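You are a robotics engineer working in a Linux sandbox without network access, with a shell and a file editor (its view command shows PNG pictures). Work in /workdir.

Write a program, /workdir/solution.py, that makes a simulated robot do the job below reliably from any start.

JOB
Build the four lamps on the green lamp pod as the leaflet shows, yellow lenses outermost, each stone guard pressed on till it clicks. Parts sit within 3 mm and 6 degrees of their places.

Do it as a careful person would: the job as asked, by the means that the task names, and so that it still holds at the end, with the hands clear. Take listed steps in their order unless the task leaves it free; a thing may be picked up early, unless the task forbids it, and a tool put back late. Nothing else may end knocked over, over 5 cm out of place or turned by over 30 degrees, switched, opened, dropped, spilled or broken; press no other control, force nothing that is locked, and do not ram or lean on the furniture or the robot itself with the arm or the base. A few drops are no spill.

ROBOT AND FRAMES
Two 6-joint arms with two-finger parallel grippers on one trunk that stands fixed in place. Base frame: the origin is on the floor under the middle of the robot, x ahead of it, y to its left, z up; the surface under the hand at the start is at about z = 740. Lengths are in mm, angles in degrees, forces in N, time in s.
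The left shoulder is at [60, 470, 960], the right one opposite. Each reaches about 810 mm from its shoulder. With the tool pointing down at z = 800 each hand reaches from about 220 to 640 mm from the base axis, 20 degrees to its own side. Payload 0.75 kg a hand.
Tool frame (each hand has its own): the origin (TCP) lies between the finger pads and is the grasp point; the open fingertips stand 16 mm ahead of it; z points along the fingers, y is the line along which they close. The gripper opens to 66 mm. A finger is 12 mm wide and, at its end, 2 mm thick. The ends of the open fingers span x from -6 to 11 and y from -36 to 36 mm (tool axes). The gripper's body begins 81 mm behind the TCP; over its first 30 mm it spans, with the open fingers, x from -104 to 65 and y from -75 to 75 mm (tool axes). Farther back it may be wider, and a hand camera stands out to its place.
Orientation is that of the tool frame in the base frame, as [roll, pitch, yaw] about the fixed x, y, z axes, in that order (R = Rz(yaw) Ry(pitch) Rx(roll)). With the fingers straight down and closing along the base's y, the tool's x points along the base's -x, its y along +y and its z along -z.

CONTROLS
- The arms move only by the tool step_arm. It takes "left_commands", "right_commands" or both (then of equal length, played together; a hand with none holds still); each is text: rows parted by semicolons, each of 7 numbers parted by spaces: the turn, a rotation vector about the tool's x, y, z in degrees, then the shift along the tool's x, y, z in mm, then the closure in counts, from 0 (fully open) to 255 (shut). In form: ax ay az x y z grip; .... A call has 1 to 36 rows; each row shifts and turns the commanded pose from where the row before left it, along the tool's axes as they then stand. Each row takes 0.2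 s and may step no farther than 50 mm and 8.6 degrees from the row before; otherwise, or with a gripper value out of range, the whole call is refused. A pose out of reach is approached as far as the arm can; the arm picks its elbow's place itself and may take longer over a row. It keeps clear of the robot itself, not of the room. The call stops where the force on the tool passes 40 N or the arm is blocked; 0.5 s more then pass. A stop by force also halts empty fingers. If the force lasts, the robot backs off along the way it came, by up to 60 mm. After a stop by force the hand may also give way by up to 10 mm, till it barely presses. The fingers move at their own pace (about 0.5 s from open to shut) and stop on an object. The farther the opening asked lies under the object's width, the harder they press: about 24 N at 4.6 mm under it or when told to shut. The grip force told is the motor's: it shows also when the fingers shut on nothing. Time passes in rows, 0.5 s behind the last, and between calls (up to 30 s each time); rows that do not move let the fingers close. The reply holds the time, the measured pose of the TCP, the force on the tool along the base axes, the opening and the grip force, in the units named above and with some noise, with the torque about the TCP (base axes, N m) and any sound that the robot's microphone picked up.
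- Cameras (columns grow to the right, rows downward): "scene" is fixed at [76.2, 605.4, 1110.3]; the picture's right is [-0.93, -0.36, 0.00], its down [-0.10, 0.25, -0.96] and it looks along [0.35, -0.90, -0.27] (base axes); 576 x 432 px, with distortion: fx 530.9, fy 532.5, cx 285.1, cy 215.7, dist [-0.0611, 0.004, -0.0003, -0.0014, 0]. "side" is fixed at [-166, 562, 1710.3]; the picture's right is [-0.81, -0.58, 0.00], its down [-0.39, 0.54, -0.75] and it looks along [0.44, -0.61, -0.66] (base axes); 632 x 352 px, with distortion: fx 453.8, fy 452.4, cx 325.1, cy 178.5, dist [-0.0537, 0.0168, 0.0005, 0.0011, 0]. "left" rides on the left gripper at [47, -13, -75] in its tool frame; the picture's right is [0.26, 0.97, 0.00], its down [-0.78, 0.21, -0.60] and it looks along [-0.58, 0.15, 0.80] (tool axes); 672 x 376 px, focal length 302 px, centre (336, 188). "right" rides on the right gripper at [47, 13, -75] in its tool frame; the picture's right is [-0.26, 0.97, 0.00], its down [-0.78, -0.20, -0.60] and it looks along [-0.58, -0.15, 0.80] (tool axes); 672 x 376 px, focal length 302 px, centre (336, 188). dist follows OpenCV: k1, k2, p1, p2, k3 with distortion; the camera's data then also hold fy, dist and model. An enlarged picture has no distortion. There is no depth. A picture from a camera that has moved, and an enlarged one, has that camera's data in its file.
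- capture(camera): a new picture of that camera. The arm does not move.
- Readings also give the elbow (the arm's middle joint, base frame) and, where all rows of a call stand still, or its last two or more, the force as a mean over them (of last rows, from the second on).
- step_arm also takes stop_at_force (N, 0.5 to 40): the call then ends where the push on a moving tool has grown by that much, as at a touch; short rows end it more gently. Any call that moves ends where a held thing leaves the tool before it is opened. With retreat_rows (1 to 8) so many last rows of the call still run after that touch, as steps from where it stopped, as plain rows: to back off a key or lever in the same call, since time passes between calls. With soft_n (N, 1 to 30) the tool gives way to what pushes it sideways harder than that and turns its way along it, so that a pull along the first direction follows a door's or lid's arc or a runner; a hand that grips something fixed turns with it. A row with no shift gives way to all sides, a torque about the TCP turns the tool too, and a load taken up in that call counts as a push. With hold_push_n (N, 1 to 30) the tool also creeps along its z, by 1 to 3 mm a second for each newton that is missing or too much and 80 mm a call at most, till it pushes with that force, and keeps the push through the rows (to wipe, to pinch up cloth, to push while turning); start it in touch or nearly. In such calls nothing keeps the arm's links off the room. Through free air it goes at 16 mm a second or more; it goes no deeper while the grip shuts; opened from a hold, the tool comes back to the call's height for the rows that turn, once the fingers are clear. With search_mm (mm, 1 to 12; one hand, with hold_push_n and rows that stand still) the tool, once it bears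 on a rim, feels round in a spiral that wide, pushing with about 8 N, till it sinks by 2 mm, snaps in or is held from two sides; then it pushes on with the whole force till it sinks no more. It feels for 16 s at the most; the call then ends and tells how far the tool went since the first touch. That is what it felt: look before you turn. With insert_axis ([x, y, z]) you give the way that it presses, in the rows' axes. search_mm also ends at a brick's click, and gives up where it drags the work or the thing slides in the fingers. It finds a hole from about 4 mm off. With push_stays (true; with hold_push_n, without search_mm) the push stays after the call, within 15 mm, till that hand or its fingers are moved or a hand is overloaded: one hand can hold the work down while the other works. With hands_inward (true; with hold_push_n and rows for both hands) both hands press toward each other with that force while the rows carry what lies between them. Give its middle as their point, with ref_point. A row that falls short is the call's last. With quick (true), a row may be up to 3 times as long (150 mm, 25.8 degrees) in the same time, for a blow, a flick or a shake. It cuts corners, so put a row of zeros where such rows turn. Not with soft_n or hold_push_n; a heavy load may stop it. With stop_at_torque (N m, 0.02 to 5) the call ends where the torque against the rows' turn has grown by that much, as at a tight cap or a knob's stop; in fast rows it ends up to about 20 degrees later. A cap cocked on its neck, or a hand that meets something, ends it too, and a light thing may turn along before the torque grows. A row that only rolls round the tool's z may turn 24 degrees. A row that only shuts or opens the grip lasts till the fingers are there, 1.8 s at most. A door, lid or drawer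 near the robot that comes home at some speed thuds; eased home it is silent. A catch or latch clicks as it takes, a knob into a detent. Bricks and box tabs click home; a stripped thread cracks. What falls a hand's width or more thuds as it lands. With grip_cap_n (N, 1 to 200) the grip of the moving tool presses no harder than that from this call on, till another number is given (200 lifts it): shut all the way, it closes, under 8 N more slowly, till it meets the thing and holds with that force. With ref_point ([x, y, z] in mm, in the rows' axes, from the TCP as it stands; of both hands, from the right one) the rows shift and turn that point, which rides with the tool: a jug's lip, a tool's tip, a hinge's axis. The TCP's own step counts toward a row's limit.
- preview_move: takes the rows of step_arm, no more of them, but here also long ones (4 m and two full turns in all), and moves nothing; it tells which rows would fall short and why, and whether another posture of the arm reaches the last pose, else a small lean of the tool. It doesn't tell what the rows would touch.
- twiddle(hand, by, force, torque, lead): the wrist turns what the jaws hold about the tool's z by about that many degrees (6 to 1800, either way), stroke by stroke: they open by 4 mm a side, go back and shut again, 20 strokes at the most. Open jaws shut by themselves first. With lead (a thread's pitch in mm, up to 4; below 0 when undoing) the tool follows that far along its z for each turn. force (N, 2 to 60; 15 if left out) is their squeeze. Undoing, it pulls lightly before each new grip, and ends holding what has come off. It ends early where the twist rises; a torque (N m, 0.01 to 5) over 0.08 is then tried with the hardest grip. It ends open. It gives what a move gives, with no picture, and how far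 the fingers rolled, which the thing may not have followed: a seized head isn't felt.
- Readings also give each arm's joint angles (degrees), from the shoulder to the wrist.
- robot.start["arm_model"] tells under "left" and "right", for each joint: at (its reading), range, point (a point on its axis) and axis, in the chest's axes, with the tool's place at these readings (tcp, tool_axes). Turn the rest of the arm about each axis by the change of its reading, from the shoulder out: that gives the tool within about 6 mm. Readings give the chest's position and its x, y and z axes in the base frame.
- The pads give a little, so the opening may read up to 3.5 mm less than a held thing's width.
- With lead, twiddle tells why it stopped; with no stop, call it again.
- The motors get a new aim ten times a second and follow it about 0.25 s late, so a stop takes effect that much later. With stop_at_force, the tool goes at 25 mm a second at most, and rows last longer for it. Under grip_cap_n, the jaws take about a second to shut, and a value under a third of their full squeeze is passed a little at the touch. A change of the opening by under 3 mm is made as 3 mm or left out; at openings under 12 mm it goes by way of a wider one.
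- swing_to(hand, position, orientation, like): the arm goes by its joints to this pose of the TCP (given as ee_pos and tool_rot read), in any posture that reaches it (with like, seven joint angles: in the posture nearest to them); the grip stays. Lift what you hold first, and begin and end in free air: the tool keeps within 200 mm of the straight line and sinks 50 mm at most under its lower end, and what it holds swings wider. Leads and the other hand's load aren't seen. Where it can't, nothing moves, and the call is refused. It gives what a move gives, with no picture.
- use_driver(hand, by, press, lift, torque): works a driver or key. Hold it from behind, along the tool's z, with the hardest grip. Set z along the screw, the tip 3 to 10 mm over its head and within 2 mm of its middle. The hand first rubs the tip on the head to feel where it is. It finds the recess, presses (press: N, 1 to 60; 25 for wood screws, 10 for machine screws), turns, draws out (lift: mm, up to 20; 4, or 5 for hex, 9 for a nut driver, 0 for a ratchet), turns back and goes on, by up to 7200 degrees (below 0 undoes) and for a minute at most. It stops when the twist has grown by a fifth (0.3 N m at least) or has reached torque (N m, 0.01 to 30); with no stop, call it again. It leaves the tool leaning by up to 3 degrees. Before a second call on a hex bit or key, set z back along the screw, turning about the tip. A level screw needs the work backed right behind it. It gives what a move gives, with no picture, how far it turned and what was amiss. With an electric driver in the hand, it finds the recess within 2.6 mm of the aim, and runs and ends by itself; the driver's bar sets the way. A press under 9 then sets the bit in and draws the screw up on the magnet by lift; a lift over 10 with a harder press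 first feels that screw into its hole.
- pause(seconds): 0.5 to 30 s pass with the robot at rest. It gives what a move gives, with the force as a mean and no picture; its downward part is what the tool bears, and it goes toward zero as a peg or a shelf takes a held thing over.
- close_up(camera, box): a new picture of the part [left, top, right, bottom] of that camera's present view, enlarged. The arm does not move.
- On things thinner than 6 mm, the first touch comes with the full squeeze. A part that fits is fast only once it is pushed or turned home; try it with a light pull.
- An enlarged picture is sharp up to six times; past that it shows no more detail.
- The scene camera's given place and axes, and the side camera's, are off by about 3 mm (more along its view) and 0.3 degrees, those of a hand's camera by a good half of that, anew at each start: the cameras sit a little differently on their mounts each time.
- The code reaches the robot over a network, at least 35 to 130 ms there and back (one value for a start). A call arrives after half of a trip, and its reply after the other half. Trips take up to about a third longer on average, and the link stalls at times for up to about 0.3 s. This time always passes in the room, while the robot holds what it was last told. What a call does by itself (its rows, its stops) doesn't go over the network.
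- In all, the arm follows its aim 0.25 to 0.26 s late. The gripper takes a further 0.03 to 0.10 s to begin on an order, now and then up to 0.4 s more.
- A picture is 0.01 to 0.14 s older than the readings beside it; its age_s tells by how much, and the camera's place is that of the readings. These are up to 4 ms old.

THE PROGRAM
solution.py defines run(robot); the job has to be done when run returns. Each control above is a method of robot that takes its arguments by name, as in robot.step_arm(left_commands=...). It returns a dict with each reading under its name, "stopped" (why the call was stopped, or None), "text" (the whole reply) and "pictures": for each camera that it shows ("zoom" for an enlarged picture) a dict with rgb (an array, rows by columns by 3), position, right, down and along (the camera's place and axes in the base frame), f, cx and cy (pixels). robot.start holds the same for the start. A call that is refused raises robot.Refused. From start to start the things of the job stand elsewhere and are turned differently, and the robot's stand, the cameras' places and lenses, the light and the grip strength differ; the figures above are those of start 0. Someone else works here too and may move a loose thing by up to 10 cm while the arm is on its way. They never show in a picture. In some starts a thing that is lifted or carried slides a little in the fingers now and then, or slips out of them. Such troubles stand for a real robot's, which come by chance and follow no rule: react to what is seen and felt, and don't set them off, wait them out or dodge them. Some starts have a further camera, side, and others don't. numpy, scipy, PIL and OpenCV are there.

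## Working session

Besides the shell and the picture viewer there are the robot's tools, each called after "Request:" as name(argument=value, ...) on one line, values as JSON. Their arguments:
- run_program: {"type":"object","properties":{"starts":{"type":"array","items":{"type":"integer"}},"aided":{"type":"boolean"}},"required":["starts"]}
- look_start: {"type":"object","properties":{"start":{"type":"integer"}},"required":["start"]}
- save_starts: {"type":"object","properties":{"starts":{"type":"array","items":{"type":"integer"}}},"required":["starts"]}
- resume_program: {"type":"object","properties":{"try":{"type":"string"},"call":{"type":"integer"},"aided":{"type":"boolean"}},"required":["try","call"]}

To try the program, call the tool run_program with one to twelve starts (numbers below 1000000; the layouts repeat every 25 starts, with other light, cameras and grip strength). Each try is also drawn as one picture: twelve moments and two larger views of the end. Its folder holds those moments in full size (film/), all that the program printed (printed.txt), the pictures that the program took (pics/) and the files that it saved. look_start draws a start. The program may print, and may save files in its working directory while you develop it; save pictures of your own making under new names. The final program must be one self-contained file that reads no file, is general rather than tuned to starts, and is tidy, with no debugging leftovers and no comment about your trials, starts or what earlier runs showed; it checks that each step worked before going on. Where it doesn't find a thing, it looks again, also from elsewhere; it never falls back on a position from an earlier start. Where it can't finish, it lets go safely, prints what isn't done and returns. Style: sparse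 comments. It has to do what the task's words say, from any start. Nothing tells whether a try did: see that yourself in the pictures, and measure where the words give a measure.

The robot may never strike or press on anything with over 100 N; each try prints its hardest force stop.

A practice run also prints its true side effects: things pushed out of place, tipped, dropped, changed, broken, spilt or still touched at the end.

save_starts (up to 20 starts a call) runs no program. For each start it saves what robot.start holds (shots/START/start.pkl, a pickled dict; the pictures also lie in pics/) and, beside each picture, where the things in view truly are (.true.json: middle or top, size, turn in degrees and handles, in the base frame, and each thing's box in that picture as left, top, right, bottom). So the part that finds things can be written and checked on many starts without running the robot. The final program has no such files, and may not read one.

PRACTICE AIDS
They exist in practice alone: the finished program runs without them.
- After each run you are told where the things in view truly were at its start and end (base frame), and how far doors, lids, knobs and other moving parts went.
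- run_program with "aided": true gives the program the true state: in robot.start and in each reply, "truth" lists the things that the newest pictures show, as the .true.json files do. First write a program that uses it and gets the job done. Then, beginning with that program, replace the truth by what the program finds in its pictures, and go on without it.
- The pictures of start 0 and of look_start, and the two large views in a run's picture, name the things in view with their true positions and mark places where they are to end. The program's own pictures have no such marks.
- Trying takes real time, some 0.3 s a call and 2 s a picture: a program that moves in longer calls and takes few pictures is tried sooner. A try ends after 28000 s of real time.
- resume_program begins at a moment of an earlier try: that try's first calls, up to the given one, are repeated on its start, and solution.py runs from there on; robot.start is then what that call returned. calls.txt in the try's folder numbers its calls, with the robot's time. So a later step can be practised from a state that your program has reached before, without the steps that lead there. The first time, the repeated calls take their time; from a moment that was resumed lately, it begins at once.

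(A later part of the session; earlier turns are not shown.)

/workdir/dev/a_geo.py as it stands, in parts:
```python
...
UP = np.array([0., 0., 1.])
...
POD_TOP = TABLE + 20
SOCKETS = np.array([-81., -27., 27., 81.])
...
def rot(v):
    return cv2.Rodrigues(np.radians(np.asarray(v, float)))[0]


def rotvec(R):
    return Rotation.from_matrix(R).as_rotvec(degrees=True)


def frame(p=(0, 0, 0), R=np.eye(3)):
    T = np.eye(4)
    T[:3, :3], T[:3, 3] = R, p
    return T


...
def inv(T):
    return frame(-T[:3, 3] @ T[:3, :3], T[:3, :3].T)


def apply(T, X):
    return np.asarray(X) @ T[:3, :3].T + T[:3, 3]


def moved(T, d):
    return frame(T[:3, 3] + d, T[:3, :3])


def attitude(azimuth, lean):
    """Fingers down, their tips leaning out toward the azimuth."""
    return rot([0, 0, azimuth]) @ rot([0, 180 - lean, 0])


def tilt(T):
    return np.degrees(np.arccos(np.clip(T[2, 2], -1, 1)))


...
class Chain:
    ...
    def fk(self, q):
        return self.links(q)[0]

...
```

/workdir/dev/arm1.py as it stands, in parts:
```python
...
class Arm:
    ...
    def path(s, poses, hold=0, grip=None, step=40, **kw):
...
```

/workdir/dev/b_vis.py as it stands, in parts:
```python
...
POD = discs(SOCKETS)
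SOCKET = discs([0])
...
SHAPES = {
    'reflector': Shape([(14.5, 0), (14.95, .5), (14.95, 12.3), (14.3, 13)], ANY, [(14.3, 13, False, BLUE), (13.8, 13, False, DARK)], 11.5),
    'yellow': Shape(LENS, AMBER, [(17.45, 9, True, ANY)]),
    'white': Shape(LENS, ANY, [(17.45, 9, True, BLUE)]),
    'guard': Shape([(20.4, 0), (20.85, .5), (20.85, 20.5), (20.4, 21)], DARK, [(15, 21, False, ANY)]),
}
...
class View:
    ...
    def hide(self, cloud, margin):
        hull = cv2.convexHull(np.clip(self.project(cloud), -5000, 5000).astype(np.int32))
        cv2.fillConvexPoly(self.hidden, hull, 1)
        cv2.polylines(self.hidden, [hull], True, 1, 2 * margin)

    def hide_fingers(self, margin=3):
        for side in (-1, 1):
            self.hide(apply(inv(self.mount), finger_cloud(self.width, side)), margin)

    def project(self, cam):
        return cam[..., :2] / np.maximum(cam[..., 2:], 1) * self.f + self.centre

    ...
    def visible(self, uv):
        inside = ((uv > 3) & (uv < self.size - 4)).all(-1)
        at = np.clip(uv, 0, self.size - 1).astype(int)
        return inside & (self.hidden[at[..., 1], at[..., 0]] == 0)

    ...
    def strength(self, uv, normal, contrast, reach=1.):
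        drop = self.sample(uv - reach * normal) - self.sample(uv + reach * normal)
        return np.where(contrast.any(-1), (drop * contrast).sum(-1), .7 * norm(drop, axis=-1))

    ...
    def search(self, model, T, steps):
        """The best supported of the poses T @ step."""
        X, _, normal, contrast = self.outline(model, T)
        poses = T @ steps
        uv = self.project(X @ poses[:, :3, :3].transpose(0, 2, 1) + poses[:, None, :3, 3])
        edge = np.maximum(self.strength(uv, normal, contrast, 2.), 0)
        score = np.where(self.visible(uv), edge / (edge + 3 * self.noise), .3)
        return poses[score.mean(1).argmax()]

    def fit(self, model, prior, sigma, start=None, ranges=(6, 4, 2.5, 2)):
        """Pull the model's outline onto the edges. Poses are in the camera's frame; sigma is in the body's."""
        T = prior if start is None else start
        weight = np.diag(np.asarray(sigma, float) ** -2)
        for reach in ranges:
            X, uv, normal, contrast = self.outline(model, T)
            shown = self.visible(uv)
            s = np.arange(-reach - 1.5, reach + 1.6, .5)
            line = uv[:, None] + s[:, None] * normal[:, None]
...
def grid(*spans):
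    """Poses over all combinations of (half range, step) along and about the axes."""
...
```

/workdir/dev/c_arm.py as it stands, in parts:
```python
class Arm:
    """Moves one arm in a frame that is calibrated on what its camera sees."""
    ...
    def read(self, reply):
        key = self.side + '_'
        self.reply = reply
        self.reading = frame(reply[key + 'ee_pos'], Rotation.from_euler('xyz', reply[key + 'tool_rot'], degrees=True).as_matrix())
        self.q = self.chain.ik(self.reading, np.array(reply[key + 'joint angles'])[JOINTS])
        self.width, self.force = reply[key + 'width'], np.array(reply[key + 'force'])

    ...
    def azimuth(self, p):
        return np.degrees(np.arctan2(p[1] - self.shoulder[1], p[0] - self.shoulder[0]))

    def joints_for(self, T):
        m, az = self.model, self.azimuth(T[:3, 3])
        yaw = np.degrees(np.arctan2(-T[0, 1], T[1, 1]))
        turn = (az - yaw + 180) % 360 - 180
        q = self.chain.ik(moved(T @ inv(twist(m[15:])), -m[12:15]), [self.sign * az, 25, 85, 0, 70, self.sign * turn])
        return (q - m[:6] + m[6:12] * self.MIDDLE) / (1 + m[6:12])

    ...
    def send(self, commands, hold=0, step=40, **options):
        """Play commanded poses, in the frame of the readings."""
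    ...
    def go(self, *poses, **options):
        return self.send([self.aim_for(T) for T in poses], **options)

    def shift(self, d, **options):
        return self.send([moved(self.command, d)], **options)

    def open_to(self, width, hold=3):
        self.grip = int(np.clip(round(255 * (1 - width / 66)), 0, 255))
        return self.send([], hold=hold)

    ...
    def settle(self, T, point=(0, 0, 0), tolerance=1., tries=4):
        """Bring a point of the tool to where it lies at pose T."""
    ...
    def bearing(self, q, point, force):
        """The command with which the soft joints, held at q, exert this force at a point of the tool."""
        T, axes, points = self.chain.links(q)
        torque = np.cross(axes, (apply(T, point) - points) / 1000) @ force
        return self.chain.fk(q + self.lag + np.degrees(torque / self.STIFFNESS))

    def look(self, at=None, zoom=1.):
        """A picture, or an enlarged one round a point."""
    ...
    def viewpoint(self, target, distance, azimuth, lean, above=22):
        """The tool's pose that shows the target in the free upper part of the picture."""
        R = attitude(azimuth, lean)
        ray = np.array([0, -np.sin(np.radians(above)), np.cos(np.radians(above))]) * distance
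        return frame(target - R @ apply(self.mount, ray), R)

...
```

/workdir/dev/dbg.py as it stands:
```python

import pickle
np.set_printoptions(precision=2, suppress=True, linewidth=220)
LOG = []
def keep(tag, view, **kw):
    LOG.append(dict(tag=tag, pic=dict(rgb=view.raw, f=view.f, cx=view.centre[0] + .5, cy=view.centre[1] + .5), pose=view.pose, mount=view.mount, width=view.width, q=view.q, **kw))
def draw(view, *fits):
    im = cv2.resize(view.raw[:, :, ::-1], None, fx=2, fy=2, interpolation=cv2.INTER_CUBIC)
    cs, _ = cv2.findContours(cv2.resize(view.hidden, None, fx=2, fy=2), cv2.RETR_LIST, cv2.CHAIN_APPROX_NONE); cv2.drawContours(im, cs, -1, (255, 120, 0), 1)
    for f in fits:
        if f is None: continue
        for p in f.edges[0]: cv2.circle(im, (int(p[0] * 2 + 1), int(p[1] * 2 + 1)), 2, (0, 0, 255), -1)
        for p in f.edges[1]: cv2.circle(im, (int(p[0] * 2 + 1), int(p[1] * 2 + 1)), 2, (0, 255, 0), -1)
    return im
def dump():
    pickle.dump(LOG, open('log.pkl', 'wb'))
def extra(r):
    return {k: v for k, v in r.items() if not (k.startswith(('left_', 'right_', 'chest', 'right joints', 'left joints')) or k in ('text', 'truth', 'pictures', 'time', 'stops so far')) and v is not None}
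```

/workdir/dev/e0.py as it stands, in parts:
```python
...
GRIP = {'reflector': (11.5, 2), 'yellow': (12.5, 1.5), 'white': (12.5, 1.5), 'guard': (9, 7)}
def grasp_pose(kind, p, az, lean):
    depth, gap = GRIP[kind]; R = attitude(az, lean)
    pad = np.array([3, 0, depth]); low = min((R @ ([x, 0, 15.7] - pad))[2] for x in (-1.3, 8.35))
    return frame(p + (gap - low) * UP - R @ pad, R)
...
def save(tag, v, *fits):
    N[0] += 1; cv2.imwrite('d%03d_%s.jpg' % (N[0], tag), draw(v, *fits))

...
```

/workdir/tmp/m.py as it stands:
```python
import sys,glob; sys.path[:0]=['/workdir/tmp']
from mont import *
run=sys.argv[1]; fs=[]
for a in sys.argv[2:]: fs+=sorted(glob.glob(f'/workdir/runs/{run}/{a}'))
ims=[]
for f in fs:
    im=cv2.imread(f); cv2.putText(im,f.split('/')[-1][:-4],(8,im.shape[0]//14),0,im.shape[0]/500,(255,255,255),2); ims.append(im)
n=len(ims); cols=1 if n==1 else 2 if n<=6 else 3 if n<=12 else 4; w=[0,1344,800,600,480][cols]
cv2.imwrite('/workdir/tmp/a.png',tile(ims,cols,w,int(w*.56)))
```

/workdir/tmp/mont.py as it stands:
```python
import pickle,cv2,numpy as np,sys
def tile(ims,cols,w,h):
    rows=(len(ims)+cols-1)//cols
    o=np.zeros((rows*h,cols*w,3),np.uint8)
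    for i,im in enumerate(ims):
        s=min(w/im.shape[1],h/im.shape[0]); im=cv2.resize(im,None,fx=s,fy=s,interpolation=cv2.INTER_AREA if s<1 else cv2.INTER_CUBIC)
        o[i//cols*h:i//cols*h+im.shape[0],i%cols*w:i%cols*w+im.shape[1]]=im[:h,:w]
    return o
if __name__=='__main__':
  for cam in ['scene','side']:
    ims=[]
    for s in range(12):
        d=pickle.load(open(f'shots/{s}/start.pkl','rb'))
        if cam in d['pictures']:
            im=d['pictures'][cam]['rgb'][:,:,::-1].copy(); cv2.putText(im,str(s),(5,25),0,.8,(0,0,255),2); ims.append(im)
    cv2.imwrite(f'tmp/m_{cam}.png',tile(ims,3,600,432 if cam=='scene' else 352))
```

View /workdir/tmp/a.png

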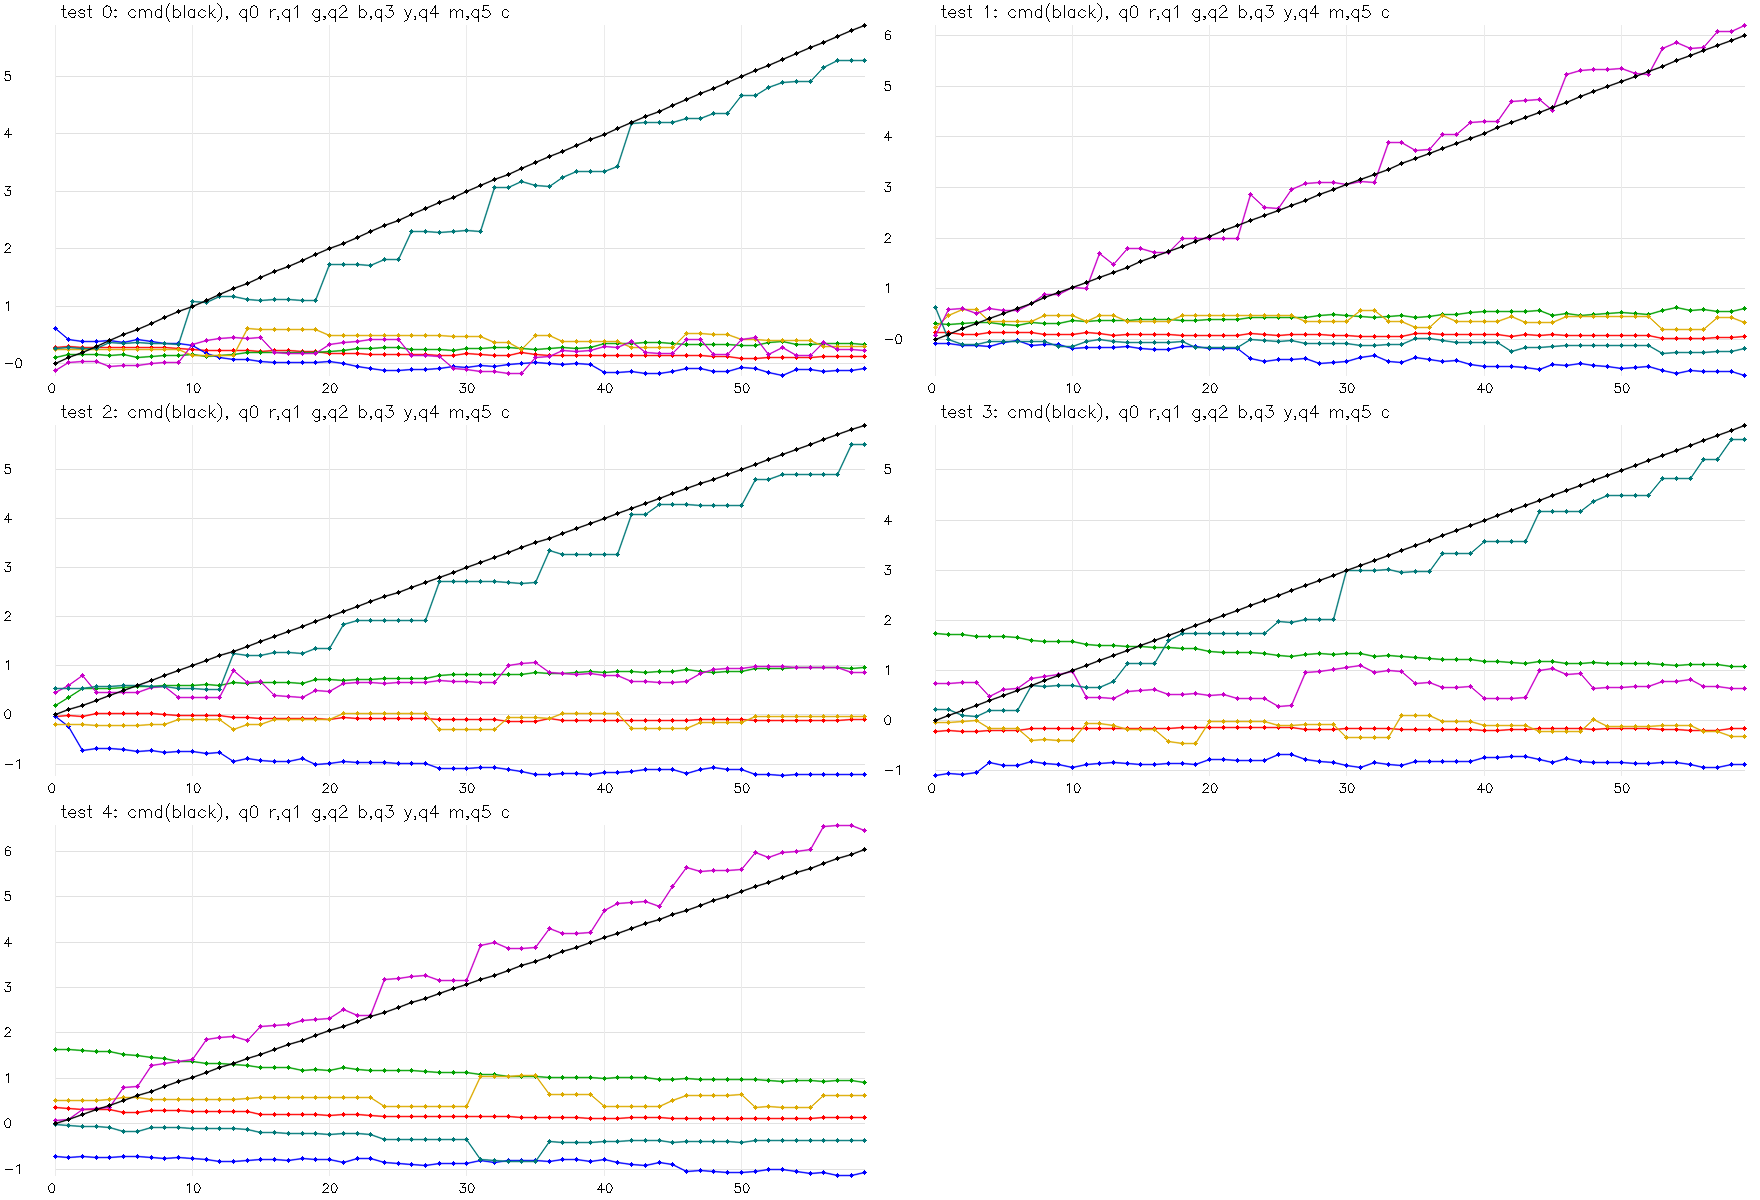

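```bash
cd /workdir; cat > dev/e6.py <<'E'
import builtins
def quiet(f, *a, **k):
    p = builtins.print; builtins.print = lambda *a, **k: None
    try: return f(*a, **k)
    finally: builtins.print = p

BAND = np.array([.35, .8, .3, .1, .1, .3])
def rise(A, height):
    T, q0 = A.pose, A.q.copy(); out = []
    first = A.joints_for(moved(T, 8 * UP)) - q0
    usual = np.sign(A.joints_for(moved(T, rot([0, 0, A.azimuth(T[:3, 3])]) @ [4, 4, -4])) - q0)
    lag = A.lag + BAND * (np.clip(first / .2, -1, 1) - usual)
    for h in (0, 2, 5, 9, 15, 25, height):
        out.append(A.chain.fk(A.joints_for(moved(T, h * UP)) + lag))
    A.send(out)

def see_held(v, S, held):
    prior = inv(v.mount) @ held
    steps = frame([0, 0, 6]) @ grid((3, .6), (0, 1), (3, .6), (0, 1), (30, 2.5)) @ frame([0, 0, -6])
    return v.fit(S, v.search(S, prior, steps), [3, .7, 3, .7, 5, .01])

def see_pod(A, pod, lean):
    A.go(A.viewpoint(pod[:3, 3], 200, A.azimuth(pod[:3, 3]), lean), hold=2); v = A.look(); v.hide_fingers(); prior = inv(v.pose) @ pod
    f = v.fit(POD, prior, [10, 10, .5, .3, .3, 5], v.search(POD, prior, grid((20, 1), (20, 1), (0, 1), (0, 1), (0, 1), (8, 1))))
    return frame([*f.p[:2], POD_TOP], rot([0, 0, rotvec(f.world[:3, :3])[2]]))

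def regrasp(A, kind, p, lean):
    S = SHAPES[kind]; az = A.azimuth(p)
    G = grasp_pose(kind, p, az, lean); up = S.height + 6 - GRIP[kind][1]
    A.settle(moved(G, up * UP), tolerance=1.2); A.shift(-up * UP, step=6, hold=2); A.open_to(0, 5)
    held = inv(A.pose) @ frame(p, rot([0, 0, az])); held[1, 3] = 0
    rise(A, 50); return held

def trial(A, kind, held, c, below, base, top, seat, rin, theta, err, press=False):
    S = SHAPES[kind]; B = SOCKET if below is None else SHAPES[below]
    az = A.azimuth(c); Z = rot([0, 0, az]); low = np.array([-rin, 0, 0]); Rt = Z @ rot([0, -theta, 0])
    def pose(p): return frame(p - Rt @ low, Rt) @ inv(held)
    A.go(pose(c + Z @ [-rin - 4, 0, top + 24]), hold=3)
    def both(tag, c, target=True):
        nonlocal held
        v = A.look(apply(A.pose @ held, [0, 0, -8]), 2); v.hide_fingers(); h = see_held(v, S, held); held = A.mount @ h.local
        v.hide(apply(h.local, S.cloud), 3); prior = inv(v.pose) @ frame(c + base * UP)
        t = v.fit(B, v.search(B, prior, grid((12, .5), (12, .5))), [3, 3, .7, .5, .5, .01]) if target else None
        keep(tag + kind, v, world=h.world, target=t and t.world, below=below); save(tag + kind, v, h, t)
        return h, t
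    h, t = both('over_', c); dc = (t.p - base * UP - c) @ Z; c = t.p - base * UP
    wall = c + Z @ [-rin + .5 + err[0], err[1], top + err[2]]
    if theta: start, path = [-5.5, 0, 2], [[2, 0, -2], [4, 0, -4], [6, 0, -6]]
    else: start, path = [-1.5, 0, 3.5], [[0, 0, -3], [.3, 0, -6]]
    A.trace = []; A.settle(pose(wall + Z @ start), apply(held, low), .8, 4); f0 = A.force
    rel = lambda: (apply(A.pose @ held, low) - c) @ Z + [rin - .5, 0, -top]
    e0 = rel(); rest = (apply(A.pose, held[:3, 3]) - c)[2] + path[-1][2] - seat + 4
    path += [np.array(path[-1]) + k * np.array([1 if theta else 0, 0, -rest]) for k in np.linspace(0, 1, int(rest / 2.5) + 2)[1:]]
    C = A.command; A.send([moved(C, Z @ d) for d in path], hold=2); e1 = rel(); fz = (A.force - f0)[2]; ex = extra(A.reply)
    h2, _ = both('down_', c, False)
    if press:
        q0 = A.q.copy(); pt = apply(held, [0, 0, 10])
        for F in (4, 8, 12, 16, 20, 24, 28, 32):
            A.send([A.bearing(q0, pt, [0, 0, -F])], step=5, hold=2); print('  press', F, (apply(A.pose, held[:3, 3]) - c) @ Z, (A.force - f0) @ Z, A.width, extra(A.reply))
            if extra(A.reply): print(A.reply['text'])
        h3, _ = both('pressed_', c, False); print('  seen', (h3.p - c) @ Z, tilt(h3.world))
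        A.send([A.bearing(A.q, pt, [0, 0, 0])], step=10, hold=2)
    A.open_to(2 * S.radius + 12); rise(A, 45)
    v = A.look(c + seat * UP, 2); v.hide_fingers(); prior = inv(v.pose) @ frame(c + seat * UP, Z)
    f = v.fit(S, v.search(S, prior, grid((9, .75), (6, .75), (8, 1), (0, 1), (20, 5))), [3, 3, 3, 6, 6, .01]); keep('set_' + kind, v, world=f.world); save('set_' + kind, v, f)
    ok = f.p[2] - c[2] < seat + 2.5 and tilt(f.world) < 6
    print(kind, 'OK  ' if ok else 'FAIL', 'th', theta, 'err', err, 'n', len(A.trace), 'dc', dc[:2], 'hover', e0, 'end', e1, 'tilt %.0f>%.0f' % (tilt(h.world), tilt(h2.world)), 'fz %.0f' % fz, 'set', (f.p - c) @ Z, '%.0f' % tilt(f.world), 'cov %.2f %.2f %.2f' % (h.cover, t.cover, f.cover), ex or '')
    return f.p, ok

def run(robot):
    R, L = Arm(robot, 'right'), Arm(robot, 'left')
    truth = robot.start['truth']; lean = 8; k = 1
    try:
        L.send([frame([250, 420, 900], attitude(0, 0))])
        pod = quiet(calibrate, R)
        px = [t['centre'][0] + 98 for t in truth if t['name'] == 'red terminal'][0]
        def nearest(name):
            truth = robot.capture(camera='side')['truth']
            t = min((t for t in truth if t['name'] == name and t['centre'][2] < 755), key=lambda t: abs(np.hypot(t['centre'][0] - 60, t['centre'][1] + 470) - 480))
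            return apply(pod, [t['centre'][0] - px, t['centre'][1] + 160, -20])
        def fetch(kind, name):
            g = nearest(name); R.go(R.viewpoint(g, 150, R.azimuth(g), lean)); g = nearest(name)
            return quiet(pick, R, kind, g, lean), g
        c = apply(pod, [0, SOCKETS[k], 0])
        held, g = fetch('reflector', 'reflector')
        p, ok = trial(R, 'reflector', held, c, None, 0, 9, 0, 15, 0, (0, 0, 0)); c = np.r_[p[:2], POD_TOP]
        for kind, name, below, base, top, seat, rin, thetas in (('yellow', 'yellow lamp lens', 'reflector', 0, 13, 6.5, 15.5, (12, 17)), ('guard', 'stone guard', 'yellow', 6.5, 15.5, 3, 18, (0, 8))):
            held, g = fetch(kind, name)
            T = [(th, e) for e in ((0, 0, 0), (0, 1, 0), (0, -1, 0), (0, 2, 0), (0, -2, 0), (1.5, 0, 0), (-1.5, 0, 0), (0, 3, 0)) for th in thetas]
            for th, e in T:
                p, ok = trial(R, kind, held, c, below, base, top, seat, rin, th, e)
                c = np.r_[p[:2], POD_TOP]; held = regrasp(R, kind, p, lean)
                if not ok:
                    az = R.azimuth(g); P = frame(g + 5 * UP, rot([0, 0, az])) @ inv(held); R.go(moved(P, 60 * UP)); R.go(P, step=10, hold=2); R.open_to(60); R.shift(50 * UP)
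                    held = quiet(pick, R, kind, g, lean)
            p, ok = trial(R, kind, held, c, below, base, top, seat, rin, thetas[kind == 'guard'], (0, 0, 0), kind == 'guard'); c = np.r_[p[:2], POD_TOP]
    finally:
        dump()
E
cat dev/a_geo.py dev/b_vis.py dev/c_arm.py dev/dbg.py dev/e0.py dev/e6.py > solution.py
```

```text
(no output)
```

Request:
run_program(starts=[4], aided=true)

```text
start 4: the program crashed; ended at 45 s after 35 calls; force stops 0; side effects: none; picture: runs/014_start4/film.png
truly, at the start (base frame, mm): reflector middle [382.0, 39.0, 746.0], turned 91.0 degrees; yellow lamp lens middle [503.0, -363.0, 746.0], turned 85.0 degrees; reflector middle [336.0, -185.0, 746.0], turned 91.0 degrees; white lamp lens middle [254.0, -165.0, 746.0], turned -104.0 degrees; reflector middle [313.0, 82.0, 746.0], turned -53.0 degrees; white lamp lens middle [351.0, -41.0, 746.0], turned -151.0 degrees; reflector middle [357.0, -390.0, 746.0], turned -179.0 degrees; yellow lamp lens middle [436.0, -6.0, 746.0], turned 171.0 degrees; stone guard middle [406.0, -134.0, 750.0], turned -66.0 degrees; stone guard middle [374.0, -303.0, 750.0], turned -12.0 degrees; stone guard middle [436.0, -224.0, 750.0], turned 84.0 degrees; stone guard middle [300.0, -413.0, 750.0], turned -94.0 degrees; red terminal middle [417.0, 145.0, 767.0], turned -90.0 degrees; black terminal middle [463.0, 145.0, 767.0], turned -90.0 degrees; lamp pod middle [515.0, -160.0, 755.0], turned -90.0 degrees; terminal board middle [462.0, 145.0, 746.0], turned -90.0 degrees
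truly, at the end (base frame, mm): reflector middle [382.0, 39.0, 746.0], turned 91.0 degrees; yellow lamp lens middle [503.0, -363.0, 746.0], turned 85.0 degrees; reflector middle [516.0, -186.0, 767.0], turned 84.0 degrees; white lamp lens middle [254.0, -165.0, 746.0], turned -104.0 degrees; reflector middle [313.0, 82.0, 746.0], turned -53.0 degrees; white lamp lens middle [351.0, -41.0, 746.0], turned -151.0 degrees; reflector middle [357.0, -390.0, 746.0], turned -179.0 degrees; yellow lamp lens middle [436.0, -6.0, 746.0], turned 171.0 degrees; stone guard middle [406.0, -134.0, 750.0], turned -66.0 degrees; stone guard middle [374.0, -303.0, 750.0], turned -12.0 degrees; stone guard middle [436.0, -224.0, 750.0], turned 84.0 degrees; stone guard middle [300.0, -413.0, 750.0], turned -94.0 degrees; lamp pod middle [515.0, -159.0, 755.0], turned -90.0 degrees; cell strap middle [325.0, 340.0, 749.0], turned -90.0 degrees; leaflet middle [730.0, -163.0, 873.0], turned -106.0 degrees; green cell middle [405.0, 407.0, 759.0], turned -90.0 degrees
Traceback (most recent call last):
  File "solution.py", line 691, in run
    p, ok = trial(R, 'reflector', held, c, None, 0, 9, 0, 15, 0, (0, 0, 0)); c = np.r_[p[:2], POD_TOP]
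            ~~~~~^^^^^^^^^^^^^^^^^^^^^^^^^^^^^^^^^^^^^^^^^^^^^^^^^^^^^^^^^^
  File "solution.py", line 670, in trial
    f = v.fit(S, v.search(S, prior, grid((9, .75), (6, .75), (8, 1), (0, 1), (20, 5))), [3, 3, 3, 6, 6, .01]); keep('set_' + kind, v, world=f.world); save('set_' + kind, v, f)
                 ~~~~~~~~^^^^^^^^^^^^^^^^^^^^^^^^^^^^^^^^^^^^^^^^^^^^^^^^^^^^^^^^^^^^^
  File "solution.py", line 265, in search
    edge = np.maximum(self.strength(uv, normal, contrast, 2.), 0)
                      ~~~~~~~~~~~~~^^^^^^^^^^^^^^^^^^^^^^^^^^
  File "solution.py", line 248, in strength
    drop = self.sample(uv - reach * normal) - self.sample(uv + reach * normal)
           ~~~~~~~~~~~^^^^^^^^^^^^^^^^^^^^^
  File "solution.py", line 234, in sample
    return cv2.remap(self.light if linear else self.rgb, uv[..., 0], uv[..., 1], cv2.INTER_LINEAR, borderMode=cv2.BORDER_REPLICATE)
           ~~~~~~~~~^^^^^^^^^^^^^^^^^^^^^^^^^^^^^^^^^^^^^^^^^^^^^^^^^^^^^^^^^^^^^^^^^^^^^^^^^^^^^^^^^^^^^^^^^^^^^^^^^^^^^^^^^^^^^^^
cv2.error: OpenCV(4.12.0) /io/opencv/modules/imgproc/src/imgwarp.cpp:1713: error: (-215:Assertion failed) dst.cols < SHRT_MAX && dst.rows < SHRT_MAX && src.cols < SHRT_MAX && src.rows < SHRT_MAX in function 'remap'
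```

```bash
cd /workdir; cat runs/014_start4/printed.txt
```

```text
Traceback (most recent call last):
  File "solution.py", line 691, in run
    p, ok = trial(R, 'reflector', held, c, None, 0, 9, 0, 15, 0, (0, 0, 0)); c = np.r_[p[:2], POD_TOP]
            ~~~~~^^^^^^^^^^^^^^^^^^^^^^^^^^^^^^^^^^^^^^^^^^^^^^^^^^^^^^^^^^
  File "solution.py", line 670, in trial
    f = v.fit(S, v.search(S, prior, grid((9, .75), (6, .75), (8, 1), (0, 1), (20, 5))), [3, 3, 3, 6, 6, .01]); keep('set_' + kind, v, world=f.world); save('set_' + kind, v, f)
                 ~~~~~~~~^^^^^^^^^^^^^^^^^^^^^^^^^^^^^^^^^^^^^^^^^^^^^^^^^^^^^^^^^^^^^
  File "solution.py", line 265, in search
    edge = np.maximum(self.strength(uv, normal, contrast, 2.), 0)
                      ~~~~~~~~~~~~~^^^^^^^^^^^^^^^^^^^^^^^^^^
  File "solution.py", line 248, in strength
    drop = self.sample(uv - reach * normal) - self.sample(uv + reach * normal)
           ~~~~~~~~~~~^^^^^^^^^^^^^^^^^^^^^
  File "solution.py", line 234, in sample
    return cv2.remap(self.light if linear else self.rgb, uv[..., 0], uv[..., 1], cv2.INTER_LINEAR, borderMode=cv2.BORDER_REPLICATE)
           ~~~~~~~~~^^^^^^^^^^^^^^^^^^^^^^^^^^^^^^^^^^^^^^^^^^^^^^^^^^^^^^^^^^^^^^^^^^^^^^^^^^^^^^^^^^^^^^^^^^^^^^^^^^^^^^^^^^^^^^^
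cv2.error: OpenCV(4.12.0) /io/opencv/modules/imgproc/src/imgwarp.cpp:1713: error: (-215:Assertion failed) dst.cols < SHRT_MAX && dst.rows < SHRT_MAX && src.cols < SHRT_MAX && src.rows < SHRT_MAX in function 'remap'
```

```bash
cd /workdir; python - <<'E'
s=open('dev/b_vis.py').read()
old=s[s.index("        poses = T @ steps\n"):s.index("    def fit(self, model")]
new='''        poses, scores = T @ steps, []
        for batch in np.array_split(poses, 1 + len(poses) // 4000):
            uv = self.project(X @ batch[:, :3, :3].transpose(0, 2, 1) + batch[:, None, :3, 3])
            edge = np.maximum(self.strength(uv, normal, contrast, 2.), 0)
            scores.append(np.where(self.visible(uv), edge / (edge + 3 * self.noise), .3).mean(1))
        return poses[np.concatenate(scores).argmax()]

'''
open('dev/b_vis.py','w').write(s.replace(old,new))
E
sed -i 's/grid((9, .75), (6, .75), (8, 1), (0, 1), (20, 5))/grid((9, 1), (6, 1), (6, 1.5), (0, 1), (20, 5))/' dev/e6.py
cat dev/a_geo.py dev/b_vis.py dev/c_arm.py dev/dbg.py dev/e0.py dev/e6.py > solution.py
```

```text
(no output)
```

Request:
run_program(starts=[4], aided=true)

```text
start 4: the program crashed; ended at 834 s after 511 calls; force stops 24, the hardest at 66 N; side effects: none; picture: runs/015_start4/film.png
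truly, at the start (base frame, mm): reflector middle [382.0, 39.0, 746.0], turned 91.0 degrees; yellow lamp lens middle [503.0, -363.0, 746.0], turned 85.0 degrees; reflector middle [336.0, -185.0, 746.0], turned 91.0 degrees; white lamp lens middle [254.0, -165.0, 746.0], turned -104.0 degrees; reflector middle [313.0, 82.0, 746.0], turned -53.0 degrees; white lamp lens middle [351.0, -41.0, 746.0], turned -151.0 degrees; reflector middle [357.0, -390.0, 746.0], turned -179.0 degrees; yellow lamp lens middle [436.0, -6.0, 746.0], turned 171.0 degrees; stone guard middle [406.0, -134.0, 750.0], turned -66.0 degrees; stone guard middle [374.0, -303.0, 750.0], turned -12.0 degrees; stone guard middle [436.0, -224.0, 750.0], turned 84.0 degrees; stone guard middle [300.0, -413.0, 750.0], turned -94.0 degrees; red terminal middle [417.0, 145.0, 767.0], turned -90.0 degrees; black terminal middle [463.0, 145.0, 767.0], turned -90.0 degrees; lamp pod middle [515.0, -160.0, 755.0], turned -90.0 degrees; terminal board middle [462.0, 145.0, 746.0], turned -90.0 degrees
truly, at the end (base frame, mm): reflector middle [382.0, 39.0, 746.0], turned 91.0 degrees; yellow lamp lens middle [572.0, -273.0, 767.0], turned -159.0 degrees; reflector middle [452.0, -337.0, 746.0], turned 71.0 degrees; white lamp lens middle [254.0, -165.0, 746.0], turned -104.0 degrees; reflector middle [313.0, 82.0, 746.0], turned -53.0 degrees; white lamp lens middle [351.0, -41.0, 746.0], turned -151.0 degrees; reflector middle [357.0, -390.0, 746.0], turned -179.0 degrees; yellow lamp lens middle [430.0, 25.0, 746.0], turned -144.0 degrees; stone guard middle [455.0, -114.0, 750.0], turned -119.0 degrees; stone guard middle [298.0, -204.0, 750.0], turned -10.0 degrees; stone guard middle [467.0, -214.0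, 750.0], turned 48.0 degrees; stone guard middle [300.0, -413.0, 750.0], turned -94.0 degrees; lamp pod middle [569.0, -238.0, 755.0], turned -75.0 degrees; cell strap middle [325.0, 340.0, 749.0], turned -90.0 degrees; green cell middle [405.0, 407.0, 759.0], turned -90.0 degrees; green cell middle [405.0, 453.0, 759.0], turned -90.0 degrees
5.62 -3.53  3.42] end [ 0.67 -2.95  3.2 ] tilt 29>14 fz 8 set [-1.63  4.98 13.16] 20 cov 0.43 0.22 0.55 
yellow FAIL th 17 err (-1.5, 0, 0) n 4 dc [5.13 3.31] hover [-1.36 -4.98 -5.39] end [  0.45  -4.02 -13.47] tilt 17>48 fz 2 set [-8.    2.    6.51] 20 cov 0.54 0.17 0.05 
yellow FAIL th 12 err (0, 3, 0) n 4 dc [-16.65  -3.29] hover [-154.7    17.13   10.22] end [-153.81   17.78    9.48] tilt 31>43 fz 0 set [-9.  -6.   0.5] 20 cov 0.33 0.00 0.00 {'stopped': 'stopped in row 11 (right hand): the force on the tool passed its limit at 40 N (the readings are from after the stop); the commanded pose is now the measured one', 'stopped in row 11 (right hand)': 'the force on the tool passed its limit at 40 N (the readings are from after the stop); the commanded pose is now the measured one'}
yellow FAIL th 17 err (0, 3, 0) n 4 dc [-3.65 15.29] hover [-27.55 -28.96   6.73] end [-26.55 -24.4   -4.74] tilt 29>1 fz -1 set [-3.25 -1.65  4.98] 19 cov 0.22 0.05 0.19 
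yellow FAIL th 12 err (0, 0, 0) n 3 dc [ 5.62 10.73] hover [-5.39  0.13  2.55] end [  1.2    1.81 -13.7 ] tilt 24>21 fz 2 set [-9.  -6.   0.5] 20 cov 0.12 0.13 0.00 
guard FAIL th 0 err (0, 0, 0) n 4 dc [-16.7  -3. ] hover [-0.91  0.38  3.4 ] end [ -0.31   1.17 -10.75] tilt 20>33 fz 1 set [6.34 6.35 6.42] 20 cov 0.13 0.00 0.18 
guard FAIL th 8 err (0, 0, 0) n 4 dc [-11.82  -6.35] hover [-32.77 -17.18  27.05] end [-19.79 -17.44 -12.79] tilt 9>8 fz 1 set [ 7.83 -3.83  2.62] 29 cov 0.92 0.00 0.27 
Traceback (most recent call last):
  File "solution.py", line 697, in run
    p, ok = trial(R, kind, held, c, below, base, top, seat, rin, th, e)
            ~~~~~^^^^^^^^^^^^^^^^^^^^^^^^^^^^^^^^^^^^^^^^^^^^^^^^^^^^^^
  File "solution.py", line 659, in trial
    path += [np.array(path[-1]) + k * np.array([1 if theta else 0, 0, -rest]) for k in np.linspace(0, 1, int(rest / 2.5) + 2)[1:]]
                                                                                       ~~~~~~~~~~~^^^^^^^^^^^^^^^^^^^^^^^^^^^
ValueError: Number of samples, -9, must be non-negative.
```

```bash
cd /workdir; cat runs/015_start4/printed.txt
```

```text
reflector OK   th 0 err (0, 0, 0) n 4 dc [ 0.52 -0.06] hover [-1.66 -0.17  2.63] end [ 0.21 -0.09 -9.54] tilt 1>0 fz 3 set [0.27 0.19 0.23] 1 cov 0.79 1.00 0.73 
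yellow OK   th 12 err (0, 0, 0) n 2 dc [ 0.31 -0.07] hover [-5.14  0.7   1.77] end [ 2.96  0.74 -8.81] tilt 12>6 fz 5 set [1.06 0.97 7.87] 0 cov 0.93 0.79 1.00 
yellow OK   th 17 err (0, 0, 0) n 1 dc [ 2.72 -0.35] hover [-5.74 -0.47  2.78] end [  3.88  -0.   -10.84] tilt 17>2 fz 4 set [0.88 0.07 6.82] 1 cov 0.97 0.75 0.99 
yellow OK   th 12 err (0, 1, 0) n 1 dc [0.82 0.69] hover [-5.87  1.59  2.81] end [ 3.25  1.82 -9.99] tilt 11>4 fz 4 set [1.45 1.95 5.91] 1 cov 0.96 0.77 0.99 
yellow OK   th 17 err (0, 1, 0) n 4 dc [1.26 2.3 ] hover [-3.8   1.77  2.81] end [  5.28   1.87 -10.89] tilt 16>4 fz 5 set [2.55 1.99 7.18] 1 cov 0.94 0.75 0.98 
yellow OK   th 12 err (0, -1, 0) n 1 dc [-0.04  0.73] hover [-5.41 -1.42  2.92] end [ 3.75 -0.58 -9.12] tilt 11>10 fz 5 set [ 2.83 -0.45  6.07] 0 cov 0.96 0.66 1.00 
yellow FAIL th 17 err (0, -1, 0) n 3 dc [-0.57  0.49] hover [-6.09 -1.37  1.06] end [ 4.63 -0.74 -9.39] tilt 16>14 fz 4 set [ 3.13 -0.15  9.35] 13 cov 0.96 0.55 0.99 
yellow OK   th 12 err (0, 2, 0) n 4 dc [1.37 0.05] hover [-7.71  2.05  2.22] end [ 3.36  1.78 -9.43] tilt 12>5 fz 4 set [1.96 2.04 6.84] 1 cov 0.94 0.67 0.99 
yellow FAIL th 17 err (0, 2, 0) n 1 dc [ 1.57 -0.22] hover [-5.25  1.66  2.49] end [ 5.82  1.72 -8.58] tilt 16>15 fz 5 set [4.58 1.47 9.93] 12 cov 0.96 0.78 0.98 
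yellow FAIL th 12 err (0, -2, 0) n 2 dc [0.75 0.58] hover [-5.73 -1.47  2.54] end [ 3.81 -1.3  -9.87] tilt 11>12 fz 4 set [ 2.96 -0.33  2.49] 17 cov 0.80 0.52 0.65 
yellow FAIL th 17 err (0, -2, 0) n 3 dc [-0.51 -0.9 ] hover [-6.01 -2.17  1.  ] end [  1.48  -1.77 -12.73] tilt 32>16 fz 2 set [-0.12 -0.12  3.76] 10 cov 0.65 0.37 0.86 
yellow OK   th 12 err (1.5, 0, 0) n 4 dc [ 1.85 -6.67] hover [-9.83 -6.5   7.1 ] end [-6.57 -6.2   3.47] tilt 31>11 fz 2 set [9.14 2.19 2.17] 6 cov 0.22 0.38 0.82 {'right hand out of reach, approached as far as the arm can': 'row 3 (row 3: joint 2 at its end (1 is at the shoulder); short by 5.0 mm and 0.0 degrees)'}
yellow FAIL th 17 err (1.5, 0, 0) n 4 dc [16.01  3.74] hover [-3.46  0.22  1.12] end [  4.12   2.16 -12.6 ] tilt 10>2 fz 2 set [-9.   1.   0.5] 20 cov 0.10 0.16 0.00 
yellow FAIL th 12 err (-1.5, 0, 0) n 4 dc [-10.47  -4.41] hover [-5.62 -3.53  3.42] end [ 0.67 -2.95  3.2 ] tilt 29>14 fz 8 set [-1.63  4.98 13.16] 20 cov 0.43 0.22 0.55 
yellow FAIL th 17 err (-1.5, 0, 0) n 4 dc [5.13 3.31] hover [-1.36 -4.98 -5.39] end [  0.45  -4.02 -13.47] tilt 17>48 fz 2 set [-8.    2.    6.51] 20 cov 0.54 0.17 0.05 
yellow FAIL th 12 err (0, 3, 0) n 4 dc [-16.65  -3.29] hover [-154.7    17.13   10.22] end [-153.81   17.78    9.48] tilt 31>43 fz 0 set [-9.  -6.   0.5] 20 cov 0.33 0.00 0.00 {'stopped': 'stopped in row 11 (right hand): the force on the tool passed its limit at 40 N (the readings are from after the stop); the commanded pose is now the measured one', 'stopped in row 11 (right hand)': 'the force on the tool passed its limit at 40 N (the readings are from after the stop); the commanded pose is now the measured one'}
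yellow FAIL th 17 err (0, 3, 0) n 4 dc [-3.65 15.29] hover [-27.55 -28.96   6.73] end [-26.55 -24.4   -4.74] tilt 29>1 fz -1 set [-3.25 -1.65  4.98] 19 cov 0.22 0.05 0.19 
yellow FAIL th 12 err (0, 0, 0) n 3 dc [ 5.62 10.73] hover [-5.39  0.13  2.55] end [  1.2    1.81 -13.7 ] tilt 24>21 fz 2 set [-9.  -6.   0.5] 20 cov 0.12 0.13 0.00 
guard FAIL th 0 err (0, 0, 0) n 4 dc [-16.7  -3. ] hover [-0.91  0.38  3.4 ] end [ -0.31   1.17 -10.75] tilt 20>33 fz 1 set [6.34 6.35 6.42] 20 cov 0.13 0.00 0.18 
guard FAIL th 8 err (0, 0, 0) n 4 dc [-11.82  -6.35] hover [-32.77 -17.18  27.05] end [-19.79 -17.44 -12.79] tilt 9>8 fz 1 set [ 7.83 -3.83  2.62] 29 cov 0.92 0.00 0.27 
Traceback (most recent call last):
  File "solution.py", line 697, in run
    p, ok = trial(R, kind, held, c, below, base, top, seat, rin, th, e)
            ~~~~~^^^^^^^^^^^^^^^^^^^^^^^^^^^^^^^^^^^^^^^^^^^^^^^^^^^^^^
  File "solution.py", line 659, in trial
    path += [np.array(path[-1]) + k * np.array([1 if theta else 0, 0, -rest]) for k in np.linspace(0, 1, int(rest / 2.5) + 2)[1:]]
                                                                                       ~~~~~~~~~~~^^^^^^^^^^^^^^^^^^^^^^^^^^^
ValueError: Number of samples, -9, must be non-negative.
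```

```bash
cd /workdir; ls runs/015_start4/*.jpg | sed 's/.*\///' | head -50 | tr '\n' ' '; python tmp/m.py 015_start4 'd01[0-2]*' 'd02[5-9]*' 'd03[0-7]*'
```

```text
d001_see_reflector.jpg d002_at_reflector.jpg d003_held_reflector.jpg d004_over_reflector.jpg d005_down_reflector.jpg d006_set_reflector.jpg d007_see_yellow.jpg d008_at_yellow.jpg d009_held_yellow.jpg d010_over_yellow.jpg d011_down_yellow.jpg d012_set_yellow.jpg d013_over_yellow.jpg d014_down_yellow.jpg d015_set_yellow.jpg d016_over_yellow.jpg d017_down_yellow.jpg d018_set_yellow.jpg d019_over_yellow.jpg d020_down_yellow.jpg d021_set_yellow.jpg d022_over_yellow.jpg d023_down_yellow.jpg d024_set_yellow.jpg d025_over_yellow.jpg d026_down_yellow.jpg d027_set_yellow.jpg d028_see_yellow.jpg d029_at_yellow.jpg d030_held_yellow.jpg d031_over_yellow.jpg d032_down_yellow.jpg d033_set_yellow.jpg d034_over_yellow.jpg d035_down_yellow.jpg d036_set_yellow.jpg d037_see_yellow.jpg d038_at_yellow.jpg d039_held_yellow.jpg d040_over_yellow.jpg d041_down_yellow.jpg d042_set_yellow.jpg d043_see_yellow.jpg d044_at_yellow.jpg d045_held_yellow.jpg d046_over_yellow.jpg d047_down_yellow.jpg d048_set_yellow.jpg d049_see_yellow.jpg d050_at_yellow.jpg 
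```

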